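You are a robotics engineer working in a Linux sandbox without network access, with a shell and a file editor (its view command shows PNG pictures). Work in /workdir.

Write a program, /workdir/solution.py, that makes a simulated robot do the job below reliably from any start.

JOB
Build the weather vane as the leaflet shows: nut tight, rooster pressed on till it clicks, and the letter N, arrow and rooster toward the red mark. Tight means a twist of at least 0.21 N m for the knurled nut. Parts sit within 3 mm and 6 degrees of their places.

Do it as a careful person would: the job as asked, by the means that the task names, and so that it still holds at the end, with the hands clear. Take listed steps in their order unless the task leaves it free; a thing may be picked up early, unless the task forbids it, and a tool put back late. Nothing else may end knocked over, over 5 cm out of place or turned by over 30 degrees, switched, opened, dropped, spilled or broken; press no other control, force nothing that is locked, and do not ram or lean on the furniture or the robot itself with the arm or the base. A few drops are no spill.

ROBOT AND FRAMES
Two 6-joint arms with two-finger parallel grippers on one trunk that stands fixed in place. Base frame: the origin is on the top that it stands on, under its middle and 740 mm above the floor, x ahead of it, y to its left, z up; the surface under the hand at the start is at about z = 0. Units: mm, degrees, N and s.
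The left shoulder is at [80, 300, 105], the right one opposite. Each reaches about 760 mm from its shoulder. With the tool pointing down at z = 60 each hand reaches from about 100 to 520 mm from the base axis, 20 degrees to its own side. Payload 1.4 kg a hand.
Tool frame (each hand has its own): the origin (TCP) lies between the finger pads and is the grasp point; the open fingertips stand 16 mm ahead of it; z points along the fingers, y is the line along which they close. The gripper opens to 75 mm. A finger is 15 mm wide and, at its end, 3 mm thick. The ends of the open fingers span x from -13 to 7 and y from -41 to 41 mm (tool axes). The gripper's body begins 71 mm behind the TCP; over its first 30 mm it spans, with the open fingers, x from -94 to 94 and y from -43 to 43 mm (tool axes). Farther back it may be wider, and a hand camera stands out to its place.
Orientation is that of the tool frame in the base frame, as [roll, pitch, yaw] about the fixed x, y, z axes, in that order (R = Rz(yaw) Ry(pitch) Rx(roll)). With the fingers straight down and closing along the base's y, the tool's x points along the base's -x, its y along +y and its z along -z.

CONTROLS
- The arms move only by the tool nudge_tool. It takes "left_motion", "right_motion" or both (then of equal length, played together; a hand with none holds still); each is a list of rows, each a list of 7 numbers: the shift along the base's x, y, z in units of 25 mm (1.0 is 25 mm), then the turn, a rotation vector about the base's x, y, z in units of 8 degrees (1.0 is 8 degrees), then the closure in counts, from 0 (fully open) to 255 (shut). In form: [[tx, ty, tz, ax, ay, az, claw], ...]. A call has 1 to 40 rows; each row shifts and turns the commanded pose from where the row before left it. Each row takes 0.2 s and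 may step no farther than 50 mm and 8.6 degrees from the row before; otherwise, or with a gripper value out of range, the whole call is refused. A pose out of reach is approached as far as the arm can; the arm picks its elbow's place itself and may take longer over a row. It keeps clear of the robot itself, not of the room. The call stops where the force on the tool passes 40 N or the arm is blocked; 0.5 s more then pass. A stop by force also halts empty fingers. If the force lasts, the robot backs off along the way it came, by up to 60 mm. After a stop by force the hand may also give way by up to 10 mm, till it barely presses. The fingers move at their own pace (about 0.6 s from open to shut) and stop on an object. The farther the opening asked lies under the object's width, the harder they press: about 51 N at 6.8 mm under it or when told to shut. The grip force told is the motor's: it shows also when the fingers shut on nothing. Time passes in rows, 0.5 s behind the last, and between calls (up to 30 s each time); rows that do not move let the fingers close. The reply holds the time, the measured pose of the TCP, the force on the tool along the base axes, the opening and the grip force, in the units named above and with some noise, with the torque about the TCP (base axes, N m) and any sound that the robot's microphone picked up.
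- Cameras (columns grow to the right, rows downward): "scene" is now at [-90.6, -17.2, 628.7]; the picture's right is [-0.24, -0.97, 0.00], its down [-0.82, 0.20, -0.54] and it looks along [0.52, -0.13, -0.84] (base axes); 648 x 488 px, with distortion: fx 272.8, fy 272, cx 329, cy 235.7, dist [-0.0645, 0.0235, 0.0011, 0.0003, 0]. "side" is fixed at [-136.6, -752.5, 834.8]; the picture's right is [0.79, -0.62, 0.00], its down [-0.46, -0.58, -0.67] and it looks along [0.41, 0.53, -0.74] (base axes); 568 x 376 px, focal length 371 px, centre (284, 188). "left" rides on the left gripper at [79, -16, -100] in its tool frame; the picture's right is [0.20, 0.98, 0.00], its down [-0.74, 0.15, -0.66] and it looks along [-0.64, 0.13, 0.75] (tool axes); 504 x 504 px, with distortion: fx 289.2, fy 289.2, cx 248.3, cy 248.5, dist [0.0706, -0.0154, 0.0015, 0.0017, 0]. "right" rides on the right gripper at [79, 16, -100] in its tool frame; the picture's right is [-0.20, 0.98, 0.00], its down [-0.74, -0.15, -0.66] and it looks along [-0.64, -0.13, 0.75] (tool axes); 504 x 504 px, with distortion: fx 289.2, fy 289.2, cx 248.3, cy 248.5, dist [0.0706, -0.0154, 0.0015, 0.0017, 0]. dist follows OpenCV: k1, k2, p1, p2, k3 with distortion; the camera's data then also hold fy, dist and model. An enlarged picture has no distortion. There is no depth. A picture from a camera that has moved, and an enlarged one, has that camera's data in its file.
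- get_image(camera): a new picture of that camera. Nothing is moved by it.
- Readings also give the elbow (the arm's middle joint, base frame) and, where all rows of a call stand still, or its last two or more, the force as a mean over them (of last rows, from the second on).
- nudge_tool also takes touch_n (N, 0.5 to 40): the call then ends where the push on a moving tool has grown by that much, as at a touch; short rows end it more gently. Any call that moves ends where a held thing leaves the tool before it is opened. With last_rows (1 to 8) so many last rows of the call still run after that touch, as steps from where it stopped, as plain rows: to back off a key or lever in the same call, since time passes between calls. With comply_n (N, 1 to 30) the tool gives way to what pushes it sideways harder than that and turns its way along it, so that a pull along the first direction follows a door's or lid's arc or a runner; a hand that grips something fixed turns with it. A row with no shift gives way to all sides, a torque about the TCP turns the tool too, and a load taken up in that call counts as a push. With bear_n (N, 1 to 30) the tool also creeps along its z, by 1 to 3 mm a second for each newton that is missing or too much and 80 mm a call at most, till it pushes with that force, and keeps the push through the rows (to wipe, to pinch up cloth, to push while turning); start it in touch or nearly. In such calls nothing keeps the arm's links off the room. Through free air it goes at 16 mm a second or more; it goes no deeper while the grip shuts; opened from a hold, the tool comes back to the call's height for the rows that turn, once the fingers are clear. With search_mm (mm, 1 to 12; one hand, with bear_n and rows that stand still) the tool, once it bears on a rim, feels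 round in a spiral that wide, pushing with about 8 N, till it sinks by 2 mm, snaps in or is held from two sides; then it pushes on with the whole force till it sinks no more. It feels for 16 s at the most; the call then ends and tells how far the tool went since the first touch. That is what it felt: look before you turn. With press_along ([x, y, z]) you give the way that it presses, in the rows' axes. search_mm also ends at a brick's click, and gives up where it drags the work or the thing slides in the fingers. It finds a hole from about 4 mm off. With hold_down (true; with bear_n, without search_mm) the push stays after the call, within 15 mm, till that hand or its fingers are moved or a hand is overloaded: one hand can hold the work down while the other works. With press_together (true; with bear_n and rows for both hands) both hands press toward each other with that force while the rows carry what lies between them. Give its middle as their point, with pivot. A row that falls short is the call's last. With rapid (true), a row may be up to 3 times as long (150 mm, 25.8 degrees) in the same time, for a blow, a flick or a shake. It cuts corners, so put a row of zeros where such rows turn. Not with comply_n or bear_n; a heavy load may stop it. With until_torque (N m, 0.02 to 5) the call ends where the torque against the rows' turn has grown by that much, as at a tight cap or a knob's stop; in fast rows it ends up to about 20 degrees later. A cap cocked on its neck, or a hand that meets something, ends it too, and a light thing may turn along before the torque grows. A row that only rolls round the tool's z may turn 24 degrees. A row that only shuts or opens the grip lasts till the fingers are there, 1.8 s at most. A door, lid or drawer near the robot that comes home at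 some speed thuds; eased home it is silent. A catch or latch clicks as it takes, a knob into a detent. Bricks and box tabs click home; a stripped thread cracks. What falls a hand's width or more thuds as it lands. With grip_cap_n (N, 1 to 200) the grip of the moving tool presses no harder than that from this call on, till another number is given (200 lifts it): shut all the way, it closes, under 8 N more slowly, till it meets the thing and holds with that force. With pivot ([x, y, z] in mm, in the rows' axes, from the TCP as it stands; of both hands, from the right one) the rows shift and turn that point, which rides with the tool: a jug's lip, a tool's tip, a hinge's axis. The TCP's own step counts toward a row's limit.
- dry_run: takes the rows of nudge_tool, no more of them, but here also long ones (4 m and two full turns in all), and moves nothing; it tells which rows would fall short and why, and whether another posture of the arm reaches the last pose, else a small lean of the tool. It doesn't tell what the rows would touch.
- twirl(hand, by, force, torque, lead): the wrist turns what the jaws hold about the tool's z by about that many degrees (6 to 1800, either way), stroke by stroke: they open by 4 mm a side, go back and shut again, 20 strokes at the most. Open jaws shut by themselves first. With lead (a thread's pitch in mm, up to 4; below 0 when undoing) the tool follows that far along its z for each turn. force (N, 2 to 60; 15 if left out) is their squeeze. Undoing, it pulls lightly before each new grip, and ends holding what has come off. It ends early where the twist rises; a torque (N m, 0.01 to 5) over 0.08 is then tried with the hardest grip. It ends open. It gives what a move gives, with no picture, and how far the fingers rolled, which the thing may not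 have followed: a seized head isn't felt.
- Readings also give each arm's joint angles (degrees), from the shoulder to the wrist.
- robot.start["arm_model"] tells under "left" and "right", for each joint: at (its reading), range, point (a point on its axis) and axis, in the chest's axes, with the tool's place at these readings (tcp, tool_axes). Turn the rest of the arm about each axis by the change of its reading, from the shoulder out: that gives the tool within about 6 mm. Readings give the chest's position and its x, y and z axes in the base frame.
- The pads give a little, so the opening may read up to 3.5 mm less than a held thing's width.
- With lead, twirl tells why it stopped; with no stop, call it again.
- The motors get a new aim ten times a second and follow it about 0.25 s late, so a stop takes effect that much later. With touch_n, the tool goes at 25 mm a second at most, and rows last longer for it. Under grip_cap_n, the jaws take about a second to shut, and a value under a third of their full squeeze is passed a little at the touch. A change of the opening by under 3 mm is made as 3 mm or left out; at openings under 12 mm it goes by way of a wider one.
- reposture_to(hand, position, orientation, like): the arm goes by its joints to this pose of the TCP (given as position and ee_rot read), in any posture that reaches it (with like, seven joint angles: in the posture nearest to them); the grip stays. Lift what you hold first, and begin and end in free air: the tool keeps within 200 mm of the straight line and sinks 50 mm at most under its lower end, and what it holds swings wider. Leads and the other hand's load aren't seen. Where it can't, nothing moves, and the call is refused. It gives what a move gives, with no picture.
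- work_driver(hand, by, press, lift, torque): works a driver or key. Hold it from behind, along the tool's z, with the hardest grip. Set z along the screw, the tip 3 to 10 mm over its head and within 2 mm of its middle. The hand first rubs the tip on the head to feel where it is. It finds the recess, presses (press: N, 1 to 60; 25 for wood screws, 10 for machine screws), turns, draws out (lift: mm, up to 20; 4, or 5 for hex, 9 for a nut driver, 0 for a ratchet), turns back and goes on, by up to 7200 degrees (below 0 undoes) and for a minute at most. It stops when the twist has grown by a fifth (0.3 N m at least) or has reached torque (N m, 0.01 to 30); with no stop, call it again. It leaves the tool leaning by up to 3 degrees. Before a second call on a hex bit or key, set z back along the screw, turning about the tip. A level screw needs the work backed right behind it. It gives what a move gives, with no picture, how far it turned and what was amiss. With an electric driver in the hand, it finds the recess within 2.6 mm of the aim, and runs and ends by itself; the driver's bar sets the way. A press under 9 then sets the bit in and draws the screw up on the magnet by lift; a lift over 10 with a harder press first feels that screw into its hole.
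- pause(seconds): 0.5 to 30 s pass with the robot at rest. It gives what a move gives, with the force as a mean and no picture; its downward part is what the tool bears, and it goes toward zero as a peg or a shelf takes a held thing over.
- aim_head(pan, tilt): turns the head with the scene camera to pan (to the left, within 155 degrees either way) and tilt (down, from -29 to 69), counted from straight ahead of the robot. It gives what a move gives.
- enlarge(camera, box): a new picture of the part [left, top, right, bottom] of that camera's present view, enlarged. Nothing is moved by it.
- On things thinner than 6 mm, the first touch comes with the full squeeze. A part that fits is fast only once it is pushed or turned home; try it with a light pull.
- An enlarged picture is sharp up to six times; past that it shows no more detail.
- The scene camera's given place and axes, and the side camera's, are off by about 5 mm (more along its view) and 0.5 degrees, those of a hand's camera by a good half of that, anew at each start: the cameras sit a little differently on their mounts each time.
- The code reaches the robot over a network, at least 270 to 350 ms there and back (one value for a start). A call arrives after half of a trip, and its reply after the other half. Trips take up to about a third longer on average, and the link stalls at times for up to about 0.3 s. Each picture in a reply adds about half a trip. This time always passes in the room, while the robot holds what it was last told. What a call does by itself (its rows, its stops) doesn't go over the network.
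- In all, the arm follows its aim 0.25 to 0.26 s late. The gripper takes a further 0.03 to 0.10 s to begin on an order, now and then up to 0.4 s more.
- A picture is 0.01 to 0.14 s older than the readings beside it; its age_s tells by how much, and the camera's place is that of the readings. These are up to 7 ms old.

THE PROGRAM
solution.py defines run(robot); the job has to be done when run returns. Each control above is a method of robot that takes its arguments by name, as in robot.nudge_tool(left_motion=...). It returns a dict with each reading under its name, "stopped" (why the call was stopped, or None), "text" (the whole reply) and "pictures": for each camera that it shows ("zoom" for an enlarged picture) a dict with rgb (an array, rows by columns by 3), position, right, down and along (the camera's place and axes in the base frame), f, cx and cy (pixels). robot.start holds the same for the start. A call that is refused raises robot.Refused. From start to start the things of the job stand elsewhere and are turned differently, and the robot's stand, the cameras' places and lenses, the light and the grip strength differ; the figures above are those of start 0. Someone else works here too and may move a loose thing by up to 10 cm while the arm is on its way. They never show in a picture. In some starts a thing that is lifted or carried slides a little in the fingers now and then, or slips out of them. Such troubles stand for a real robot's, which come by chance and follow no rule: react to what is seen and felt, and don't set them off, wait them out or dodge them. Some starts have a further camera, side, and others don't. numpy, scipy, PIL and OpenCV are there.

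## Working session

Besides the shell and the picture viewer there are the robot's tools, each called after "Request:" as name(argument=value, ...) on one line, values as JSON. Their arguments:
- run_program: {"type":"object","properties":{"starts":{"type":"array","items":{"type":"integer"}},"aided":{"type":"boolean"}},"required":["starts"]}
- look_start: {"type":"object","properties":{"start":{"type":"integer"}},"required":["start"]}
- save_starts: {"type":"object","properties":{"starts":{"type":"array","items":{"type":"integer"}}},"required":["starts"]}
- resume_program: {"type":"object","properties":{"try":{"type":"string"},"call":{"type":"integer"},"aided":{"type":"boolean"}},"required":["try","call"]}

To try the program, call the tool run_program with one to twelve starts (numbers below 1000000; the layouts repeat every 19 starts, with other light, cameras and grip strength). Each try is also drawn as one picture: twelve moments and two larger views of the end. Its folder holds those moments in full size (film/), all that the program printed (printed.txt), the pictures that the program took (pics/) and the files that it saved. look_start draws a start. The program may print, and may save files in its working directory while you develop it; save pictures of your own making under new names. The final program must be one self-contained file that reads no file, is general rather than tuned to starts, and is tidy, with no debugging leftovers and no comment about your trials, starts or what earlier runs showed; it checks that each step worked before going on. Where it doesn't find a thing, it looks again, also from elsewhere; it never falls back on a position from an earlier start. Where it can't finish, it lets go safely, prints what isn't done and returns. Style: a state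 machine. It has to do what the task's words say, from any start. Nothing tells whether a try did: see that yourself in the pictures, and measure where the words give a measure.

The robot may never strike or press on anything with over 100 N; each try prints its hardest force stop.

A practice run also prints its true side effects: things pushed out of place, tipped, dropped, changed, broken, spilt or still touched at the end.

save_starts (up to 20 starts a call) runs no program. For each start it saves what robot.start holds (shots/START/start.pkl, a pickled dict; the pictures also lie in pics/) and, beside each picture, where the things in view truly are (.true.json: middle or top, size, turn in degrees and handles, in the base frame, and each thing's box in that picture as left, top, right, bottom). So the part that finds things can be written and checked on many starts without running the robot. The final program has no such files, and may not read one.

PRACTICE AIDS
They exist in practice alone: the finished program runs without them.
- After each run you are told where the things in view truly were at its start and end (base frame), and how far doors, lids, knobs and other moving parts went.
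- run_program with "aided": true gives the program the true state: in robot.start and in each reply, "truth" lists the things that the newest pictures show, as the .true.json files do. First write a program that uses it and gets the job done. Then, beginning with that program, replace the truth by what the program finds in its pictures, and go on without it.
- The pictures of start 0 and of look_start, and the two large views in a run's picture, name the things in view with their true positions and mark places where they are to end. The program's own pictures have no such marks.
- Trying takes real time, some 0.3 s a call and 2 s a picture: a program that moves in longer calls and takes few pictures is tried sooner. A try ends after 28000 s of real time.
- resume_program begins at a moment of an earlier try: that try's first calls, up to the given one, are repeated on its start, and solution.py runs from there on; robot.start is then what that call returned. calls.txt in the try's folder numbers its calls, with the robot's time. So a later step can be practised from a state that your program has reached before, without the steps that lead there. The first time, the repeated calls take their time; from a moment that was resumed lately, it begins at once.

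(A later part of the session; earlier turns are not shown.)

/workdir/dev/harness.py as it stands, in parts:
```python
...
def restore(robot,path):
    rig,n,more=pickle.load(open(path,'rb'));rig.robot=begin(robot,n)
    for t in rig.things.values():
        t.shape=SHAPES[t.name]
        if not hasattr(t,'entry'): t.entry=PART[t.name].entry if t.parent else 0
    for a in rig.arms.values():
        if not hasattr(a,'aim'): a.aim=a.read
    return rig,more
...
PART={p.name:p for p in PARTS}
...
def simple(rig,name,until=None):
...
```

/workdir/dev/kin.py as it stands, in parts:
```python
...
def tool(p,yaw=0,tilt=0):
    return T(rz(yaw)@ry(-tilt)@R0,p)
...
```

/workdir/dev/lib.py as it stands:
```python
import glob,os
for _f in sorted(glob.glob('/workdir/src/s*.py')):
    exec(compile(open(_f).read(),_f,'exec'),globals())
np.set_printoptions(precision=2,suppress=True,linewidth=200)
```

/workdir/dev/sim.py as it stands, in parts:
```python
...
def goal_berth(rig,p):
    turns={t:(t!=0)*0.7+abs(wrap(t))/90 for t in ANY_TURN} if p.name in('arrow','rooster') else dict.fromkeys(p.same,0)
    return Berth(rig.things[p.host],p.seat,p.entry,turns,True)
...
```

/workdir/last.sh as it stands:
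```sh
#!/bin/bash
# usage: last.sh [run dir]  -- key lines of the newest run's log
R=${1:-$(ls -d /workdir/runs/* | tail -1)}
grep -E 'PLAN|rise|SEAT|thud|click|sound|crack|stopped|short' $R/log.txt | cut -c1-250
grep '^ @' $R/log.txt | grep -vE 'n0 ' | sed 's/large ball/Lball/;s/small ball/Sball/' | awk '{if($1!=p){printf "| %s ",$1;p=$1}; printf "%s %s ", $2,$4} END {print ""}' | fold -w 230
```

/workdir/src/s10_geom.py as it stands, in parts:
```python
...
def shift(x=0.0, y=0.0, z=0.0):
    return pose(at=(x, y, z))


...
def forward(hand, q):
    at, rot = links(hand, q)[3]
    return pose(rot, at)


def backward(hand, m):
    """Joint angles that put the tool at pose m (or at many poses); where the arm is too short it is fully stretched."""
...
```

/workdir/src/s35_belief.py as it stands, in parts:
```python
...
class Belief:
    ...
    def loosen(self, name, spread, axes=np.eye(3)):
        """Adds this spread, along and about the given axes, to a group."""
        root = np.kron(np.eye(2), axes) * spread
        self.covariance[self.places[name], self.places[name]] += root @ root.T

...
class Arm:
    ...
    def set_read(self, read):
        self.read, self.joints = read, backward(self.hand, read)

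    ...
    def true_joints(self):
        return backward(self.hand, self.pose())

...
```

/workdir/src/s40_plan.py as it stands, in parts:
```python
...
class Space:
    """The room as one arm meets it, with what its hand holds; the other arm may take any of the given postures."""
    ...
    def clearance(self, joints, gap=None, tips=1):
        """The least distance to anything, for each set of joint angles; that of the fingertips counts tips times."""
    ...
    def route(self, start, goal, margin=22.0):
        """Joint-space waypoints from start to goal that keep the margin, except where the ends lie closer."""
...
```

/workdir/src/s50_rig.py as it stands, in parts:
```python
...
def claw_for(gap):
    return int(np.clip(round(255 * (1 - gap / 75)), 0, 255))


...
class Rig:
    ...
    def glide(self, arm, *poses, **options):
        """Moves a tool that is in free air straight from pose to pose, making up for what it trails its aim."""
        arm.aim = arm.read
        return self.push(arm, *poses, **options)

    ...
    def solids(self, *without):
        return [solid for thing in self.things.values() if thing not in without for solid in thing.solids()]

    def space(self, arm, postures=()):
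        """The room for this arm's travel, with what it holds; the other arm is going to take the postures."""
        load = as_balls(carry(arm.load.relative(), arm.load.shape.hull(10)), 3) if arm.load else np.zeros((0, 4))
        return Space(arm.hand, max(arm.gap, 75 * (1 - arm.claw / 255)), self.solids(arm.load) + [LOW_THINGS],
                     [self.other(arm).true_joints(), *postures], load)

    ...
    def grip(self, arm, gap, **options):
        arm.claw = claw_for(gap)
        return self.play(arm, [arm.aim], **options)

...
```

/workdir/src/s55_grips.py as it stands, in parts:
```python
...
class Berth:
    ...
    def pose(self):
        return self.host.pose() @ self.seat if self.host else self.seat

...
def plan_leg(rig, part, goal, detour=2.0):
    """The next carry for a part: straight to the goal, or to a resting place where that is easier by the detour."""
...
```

```bash
cd /workdir; R=$(ls -d runs/* | tail -1); grep -E 'NUT|STROKE|heard|TURN' $R/log.txt | cut -c1-200; grep until_torque $R/log.txt | tail -5 | cut -c1-330
```

```text
NUT [ 0.92 0.29 142.1 ] 0.3417428187315209
NUT [ 1.17 -0.01 141.66] 0.2394238388197044
STROKE 0 None [ 0.16 0.52 -1.13 -0.13 0.12 0.37]
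NUT [ 0.45 0.26 141.65] 0.6485593912105866
STROKE 1 None [-1.57 0.58 -0.61 0.19 0.57 0.43]
STROKE 2 None [-1.48 0.01 -0.32 0.4 0.39 0.49]
STROKE 3 None [-1.27 0.01 0.22 0.44 0.26 0.44]
STROKE 4 None [-1.4 0.84 -0.28 -0.07 -0.01 0.06]
STROKE 5 None [-0.84 -0.13 1.48 -0.2 0.07 0.46]
STROKE 6 None [-1.22 0.76 -0.69 0.18 0.12 0.25]
NUT [ 0.49 0.23 139.3 ] 0.6161229834328407
STROKE 7 None [-0.48 0.1 0.71 -0.17 -0.03 -0.14]
STROKE 8 None [-0.48 0.01 -0.31 0.09 -0.11 0.21]
STROKE 9 None [-0.7 0.1 -0.73 -0.01 0.35 -0.16]
STROKE 10 None [-1.17 0.4 -0.78 0.12 -0.02 0.21]
STROKE 11 None [-0.92 -0.37 -0.07 0.17 0.3 0.14]
STROKE 12 None [-0.15 -0.11 1.07 -0.28 -0.31 -0.12]
NUT [ 0.74 0.56 137.37] 0.45782159372574976
STROKE 13 None [-0.32 0.75 -0.69 -0.14 -0.01 0.16]
STROKE 14 None [-0.82 -0.48 -0.21 0.27 0.5 0.34]
STROKE 15 None [-0.4 0.93 -1.04 -0.35 -0.05 -0.04]
STROKE 16 None [-1.55 0.01 0.46 0.18 0.08 0.2 ]
STROKE 17 None [-0.62 -0.03 -0.4 -0.2 -0.19 0.37]
STROKE 18 None [-0.66 0.08 -0.31 -0.07 0.38 -0.21]
NUT [ 0.74 0.52 136.04] 1.3967346155179463
STROKE 19 None [ 0.11 -0.65 -0.34 -0.39 0.01 0.38]
STROKE 20 stopped in row 6 (right hand): the torque grew by the amount asked; the commanded pose is now the measured one [ 3.49 -6.38 -0.04 -0.16 2.01 78.17]
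NUT [ 0.61 0.54 135.42] 1.189247874768665
TURN 82 [ 0.18 0.33 -0.12 0.19 -0.03 0.91] [-0.05 0.26 0.18] [3.71 0.93 2.93] 29.7
TURN 79 [ 0.37 0.64 -0.21 0.23 0.01 1.06] [-0.09 0.27 0.19] [3.36 0.23 1.8 ] 29.7
TURN 76 [ 0.46 1.12 -0.38 0.17 0.06 1.31] [0.11 0.19 0.27] [ 1.05 -0.77 0.9 ] 29.7
TURN 73 [ 0.25 1.02 -0.31 0.25 -0.2 1.61] [0.05 0.41 0.33] [ 4.18 -0.55 3.33] 29.7
TURN 70 [ 0.51 0.8 -0.33 0.23 -0.07 2.12] [0.02 0.36 0.37] [ 4.24 -0.3 3.53] 29.7
TURN 67 [ 0.49 0.75 -0.22 0.2 -0.25 2.17] [0.09 0.41 0.39] [ 4.49 -0.37 3.48] 29.7
TURN 64 [ 0.57 0.69 -0.31 0.15 -0.43 2.22] [0.06 0.45 0.48] [ 4.64 -0.68 3.01] 29.7
TURN 61 [ 1.05 0.7 -0.18 -0.07 -0.71 2.58] [0.12 0.46 0.56] [ 5.17 -0.25 3.08] 29.7
TURN 58 [ 1.6 0.89 -0.25 -0.33 -0.59 2.84] [0.09 0.37 0.58] [ 2.8 -1.13 -0.31] 30.0
TURN 55 [ 2.07 1.31 -0.13 -0.04 -0.72 2.63] [0.12 0.31 0.48] [4.11 0.08 0.73] 30.0
TURN 52 [ 1.9 0.9 -0.13 -0.24 -0.68 2.29] [0.09 0.28 0.4 ] [4.78 0.18 1.49] 30.0
TURN 49 [ 2.31 1.1 -0.02 -0.03 -0.45 1.09] [0.07 0.15 0.19] [3.72 0.9 0.13] 29.7
TURN 46 [ 3.14 1.56 -0.29 0.01 -0.35 1.05] [ 0.12 -0.03 0.14] [ 0.29 -0.97 -3.57] 29.4
TURN 43 [ 3.16 1.34 -0.19 0.09 -0.53 1.3 ] [0.09 0.01 0.2 ] [ 1.62 -0.54 -3.02] 29.4
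TURN 40 [ 3.47 1.4 -0.34 0.04 -0.56 1.85] [-0.01 0.22 0.31] [4.25 0.32 1.46] 29.2
TURN 37 [ 3.22 1.73 -0.17 -0.11 -1.05 2.4 ] [0.15 0.36 0.51] [ 5.33 -0.16 1.39] 29.2
TURN 34 [ 3.49 1.57 -0.06 -0.23 -0.87 3.01] [0.22 0.28 0.62] [ 3.39 -2.16 -3.74] 29.2
TURN 31 [ 3.85 1.31 -0.18 -0.24 -0.86 3.41] [0.17 0.38 0.63] [ 4.79 -0.59 0.13] 29.4
TURN 28 [ 4.22 1.44 -0.09 -0.32 -0.91 3.86] [0.2 0.36 0.75] [ 6.18 -1.18 -0.46] 29.4
TURN 25 [ 4.89 1.66 -0.12 -0.47 -1.1 3.77] [0.29 0.35 0.77] [ 5.1 -1.9 -1.17] 29.7
TURN 22 [ 5.45 1.59 0.15 -0.54 -1.36 3.32] [0.23 0.19 0.67] [ 3.89 -2.25 -3.41] 29.7
TURN 19 [ 6.58 1.25 0.14 -0.33 -1.51 2.48] [0.13 0.03 0.5 ] [ 4.34 -1.14 -4.11] 29.7
TURN 16 [ 6.9 1.41 0.29 -0.03 -1.38 0.9 ] [-0.05 0.06 0.18] [ 3.62 0.01 -2.78] 29.2
TURN 13 [ 6.73 1.24 0.58 -0.03 -1.65 1.31] [0.06 0. 0.28] [ 3.7 -1.16 -4.22] 28.9
NUT [ 0.8 0.65 135.63] 0.784595212544159
#493 t895.5 r n18 d[ -5.5 8.1 0. 4.4 2.3 -104.9] c255 {'until_torque': 0.15} -> p[385.1, -89.9, 217.3] F[-1.5, -1.9, 0.3] M[0.08, -0.1, 0.04] gap29.7/28 
#497 t908.1 r n18 d[ -5.5 8.1 0. 4.4 2.3 -104.9] c255 {'until_torque': 0.15} -> p[386.0, -89.9, 216.1] F[-0.5, -1.1, 0.5] M[0.08, 0.08, 0.03] gap30.2/26 
#501 t920.3 r n18 d[ -5.5 8.1 0. 4.4 2.3 -104.9] c255 {'until_torque': 0.15} -> p[386.0, -89.8, 215.7] F[-2.0, -3.6, 0.2] M[0.1, -0.02, 0.05] gap29.7/26 
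#506 t933.6 r n18 d[ -5.6 8. -0.3 5.3 0.5 -104.9] c255 {'until_torque': 0.15} -> p[385.3, -87.7, 216.0] F[-0.9, -2.5, 0.6] M[0.13, -0.02, 0.06] gap30.0/27 
#510 t944.0 r n18 d[ -5.6 8. -0.3 5.3 0.5 -104.9] c255 {'until_torque': 0.15} -> p[389.6, -93.1, 216.8] F[-1.9, -0.8, -3.9] M[0.06, -0.06, -0.05] gap29.7/28 stopped in row 6 (right hand): the torque grew by the amount asked; the commanded pose is now the measured one
```

```bash
cd /workdir
cat > solution.py <<'E'
import sys;sys.path.insert(0,'/workdir/dev')
from harness import *
def run(robot):
    rig,more=restore(robot,'/workdir/runs/014_start9/ck_tight.pkl')
    arm=more['leg'].arm;T=rig.things
    rig.grip(arm,46);rig.glide(arm,arm.pose()@shift(z=-45))
    T['N'].put(None,shift(567,-192,0),ON_TABLE)
    rig.belief.loosen('mast',(.3,.3,0,.7,.7,1))
    simple(rig,'arrow')
    rig.belief.loosen('mast',(.3,.3,0,.7,.7,1));rig.belief.loosen('arrow',(.3,.3,.3,1,1,3))
    leg,cams=simple(rig,'rooster',True)
E
```

```text
(no output)
```

Request:
resume_program(try="014_start9", call=515)

```text
start 9: the program crashed; ended at 1004 s after 30 calls; force stops 0; side effects: none; picture: runs/015_start9/film.png
truly, at the start (base frame, mm): vane mast middle [366.0, 63.0, 115.0], turned -77.0 degrees; spacer sleeve middle [275.0, -77.0, 13.0], turned -78.0 degrees; large copper ball middle [307.0, -560.0, 25.0], turned -151.0 degrees; compass cross middle [288.0, -260.0, 12.0], turned 33.0 degrees; north letter middle [253.0, 149.0, 41.0], turned -77.0 degrees; east letter middle [281.0, 32.0, 41.0], turned -77.0 degrees; south letter middle [239.0, 207.0, 41.0], turned -77.0 degrees; west letter middle [267.0, 90.0, 41.0], turned -77.0 degrees; small copper ball middle [461.0, -396.0, 16.0], turned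 -63.0 degrees; vane arrow middle [491.0, 136.0, 23.0], turned 109.0 degrees; knurled nut middle [261.0, -434.0, 7.0], turned -79.0 degrees; copper rooster middle [334.0, 198.0, 70.0], turned -77.0 degrees; letter holder middle [304.0, 130.0, 22.0], turned -77.0 degrees; weather vane leaflet middle [670.0, -293.0, 133.0], turned -104.0 degrees; arrow stand middle [543.0, 85.0, 16.0], turned -71.0 degrees; porch watering can middle [740.0, 300.0, 151.0], turned -85.0 degrees
truly, at the end (base frame, mm): vane mast middle [390.0, -100.0, 128.0], turned -91.0 degrees; spacer sleeve middle [390.0, -100.0, 74.0], turned -84.0 degrees; large copper ball middle [390.0, -99.0, 111.0], turned -89.0 degrees; compass cross middle [390.0, -100.0, 148.0], turned -2.0 degrees; north letter middle [567.0, -192.0, 3.0], turned 39.0 degrees; east letter middle [388.0, -185.0, 169.0], turned 88.0 degrees; south letter middle [305.0, -98.0, 169.0], turned -2.0 degrees; west letter middle [393.0, -15.0, 169.0], turned -92.0 degrees; small copper ball middle [390.0, -100.0, 176.0], turned -16.0 degrees; vane arrow middle [390.0, -93.0, 229.0], turned 89.0 degrees; knurled nut middle [390.0, -100.0, 199.0], turned -14.0 degrees; copper rooster middle [334.0, 197.0, 70.0], turned -77.0 degrees; letter holder middle [303.0, 129.0, 22.0], turned -77.0 degrees; arrow stand middle [543.0, 85.0, 16.0], turned -71.0 degrees; weather vane leaflet middle [670.0, -293.0, 133.0], turned -104.0 degrees
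ck lined arrow 538; ck arrow 544; Traceback (most recent call last):
  File "<frozen runpy>", line 203, in _run_module_as_main
  File "<frozen runpy>", line 88, in _run_code
  File "solution.py", line 11, in run
    leg,cams=simple(rig,'rooster',True)
             ~~~~~~^^^^^^^^^^^^^^^^^^^^
  File "/workdir/dev/harness.py", line 65, in simple
    park(rig,rig.other(arm));pick(rig,th,leg)
                             ~~~~^^^^^^^^^^^^
  File "/workdir/src/s60_skills.py", line 70, in pick
    rig.travel(arm, thing.pose() @ hold.tool @ STANDOFF)
    ~~~~~~~~~~^^^^^^^^^^^^^^^^^^^^^^^^^^^^^^^^^^^^^^^^^^
  File "/workdir/src/s50_rig.py", line 84, in travel
    raise Trouble(f"no clear way for the {arm.hand} arm")
lib.Trouble: no clear way for the right arm
```

```bash
cd /workdir; ./last.sh
```

```text
#517 t953.5 r n6 d[ -2.2 -22.3 39. -0.2 -0.1 0. ] c99 -> p[389.1, -113.2, 247.2] F[2.2, 1.2, 0.9] M[-0.01, -0.01, -0.05] gap45.6/0 right hand out of reach, approached as far as the arm can: row 5 (row 5: joint 4 at its end (1 is at the shoulder); sho
PLAN arrow right 42 21.8 0 90 1.9485044454188243 True
rise 19 [-0.77 0.02 -0.55 -0.03 0.05 -0.03]
rise -1.5 [ 0.4 -0.51 1.53 0.11 -0.24 -0.16]
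SEAT arrow [ 1.3 -0.36 0.13 0.08 1.34 -0.42]
PLAN rooster right 42 6 0 120 2.3983953402801776 True
| @520 arrow 0.76 | @522 arrow 0.77 | @528 mast 0.87 arrow 0.62 | @529 mast 0.78 arrow 0.81 | @534 mast 0.82 arrow 0.56 | @535 mast 0.70 arrow 0.80 | @537 mast 0.85 arrow 0.57 | @538 mast 0.70 arrow 0.80 | @543 arrow 0.58 | @544 a
rrow 0.75 
```

```bash
cd /workdir/dev && tail -12 ../runs/015_start9/log.txt | cut -c1-250; python3 - <<'E'
from harness import *
rig,n,more=pickle.load(open('../runs/015_start9/ck_arrow.pkl','rb'))
part=PART['rooster'];th=rig.things['rooster']
leg=plan_leg(rig,part,goal_berth(rig,part));arm=leg.arm;arm.claw=claw_for(leg.hold.opening)
rig.arms['left'].set_read(forward('left',[40,-25,100,70,0,0]))
sp=rig.space(arm);g=backward(arm.hand,th.pose()@leg.hold.tool@STANDOFF);print(arm.true_joints(),g,sp.clearance([arm.true_joints(),g]),arm.gap,leg.hold.opening)
for n,t in rig.things.items():
    print(n,Space(arm.hand,sp.gap,t.solids()).clearance([arm.true_joints(),g]),end='; ')
t0=time.time();print(sp.route(arm.true_joints(),g),time.time()-t0)
E
```

```text
#539 t992.9 r n5 d[ 0.1 0.4 -12.3 0. 0.1 -0. ] c255 -> p[383.7, -92.9, 278.3] F[1.3, 1.4, 1.0] M[0.01, 0.01, 0.01] gap21.3/55 
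rise 19 [-0.77 0.02 -0.55 -0.03 0.05 -0.03]
#540 t994.9 r n6 d[ 0.1 0.2 -20.4 -0. -0. -0. ] c255 -> p[385.0, -93.3, 260.0] F[2.1, 1.5, 2.3] M[-0.01, 0.05, 0.04] gap21.3/55 
rise -1.5 [ 0.4 -0.51 1.53 0.11 -0.24 -0.16]
#541 t996.2 r n1 d[0. 0. 0. 0. 0. 0.] c140 -> p[385.0, -93.1, 260.2] F[-0.41, -0.02, 0.06] M[0.03, 0.02, 0.01] gap34.3/0 
#542 t998.0 r n5 d[-26.6 1.2 29.9 0.2 0.1 0. ] c140 -> p[358.6, -90.8, 289.7] F[1.2, -0.2, -1.2] M[0.04, -0.03, 0.03] gap34.3/0 
 @543 arrow found 0.58 n544 off[ 0.1 -1.3 3.8 0.3 0.8 0.2] sd[4. 1.7 4.2 1.8 4.6 2. ] cpu0.1
 @544 arrow found 0.75 n814 off[ 0.1 0.5 1.1 1.2 -1.3 -0.4] sd[4. 1.1 4.1 1.2 3.9 1.2] cpu0.1
SEAT arrow [ 1.3 -0.36 0.13 0.08 1.34 -0.42]
== checkpoint arrow call 544
PLAN rooster right 42 6 0 120 2.3983953402801776 True
#545 t1004.3 l n19 d[-145.9 311.2 -31.4 35.3 25. 124.3] c0 -> p[229.3, 441.3, 236.8] F[1.9, -0.8, 1.5] M[0.0, 0.0, -0.02] gap74.8/0 
[ 42.35   5.65  67.16  75.26 -28.32 -36.44] [50.92 40.89 58.26 51.15 30.04 41.1 ] [25.09 14.15] 34.3 30
sleeve [56.91 45.71]; large ball [56.91 45.71]; cross [56.91 27.67]; small ball [56.91 45.71]; arrow [25.09 21.86]; nut [56.91 45.71]; holder [56.91 45.71]; leaflet [56.91 45.71]; stand [56.91 45.71]; can [56.91 45.71]; mast [43.92 45.71]; rooster [56.91 14.15]; S [56.91 45.71]; N [56.91 45.71]; W [56.91 30.81]; E [56.91 45.71]; base [56.91 45.71]; None 9.288305759429932
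```

```bash
cd /workdir && ls && wc -l src/*.py dev/*.py && cat solution.py
```

```text
dev
last.sh
mont.py
pics
runs
shots
solution.py
src
start0
v
    17 src/s00_head.py
   153 src/s10_geom.py
   215 src/s20_shape.py
   124 src/s25_parts.py
   218 src/s30_vision.py
   114 src/s32_detect.py
   200 src/s35_belief.py
   120 src/s40_plan.py
   154 src/s50_rig.py
   191 src/s55_grips.py
   132 src/s60_skills.py
     8 dev/bp.py
    17 dev/c1.py
    22 dev/c2.py
    13 dev/c3.py
    29 dev/cal15.py
    90 dev/devrob.py
    63 dev/dv.py
    11 dev/f1.py
    34 dev/f2.py
     6 dev/f3.py
    17 dev/f4.py
    16 dev/f5.py
    78 dev/harness.py
    50 dev/kin.py
     4 dev/lib.py
    46 dev/m1.py
    31 dev/m2.py
    36 dev/mv.py
    65 dev/oldfit.py
    18 dev/p1.py
    20 dev/p2.py
    28 dev/p3.py
    13 dev/refit.py
    39 dev/sim.py
    17 dev/t1.py
    39 dev/t2.py
    30 dev/t3.py
     7 dev/t4.py
    12 dev/t5.py
    35 dev/t6.py
    19 dev/t7.py
  2551 total
import sys;sys.path.insert(0,'/workdir/dev')
from harness import *
def run(robot):
    rig,more=restore(robot,'/workdir/runs/014_start9/ck_tight.pkl')
    arm=more['leg'].arm;T=rig.things
    rig.grip(arm,46);rig.glide(arm,arm.pose()@shift(z=-45))
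    T['N'].put(None,shift(567,-192,0),ON_TABLE)
    rig.belief.loosen('mast',(.3,.3,0,.7,.7,1))
    simple(rig,'arrow')
    rig.belief.loosen('mast',(.3,.3,0,.7,.7,1));rig.belief.loosen('arrow',(.3,.3,.3,1,1,3))
    leg,cams=simple(rig,'rooster',True)
```

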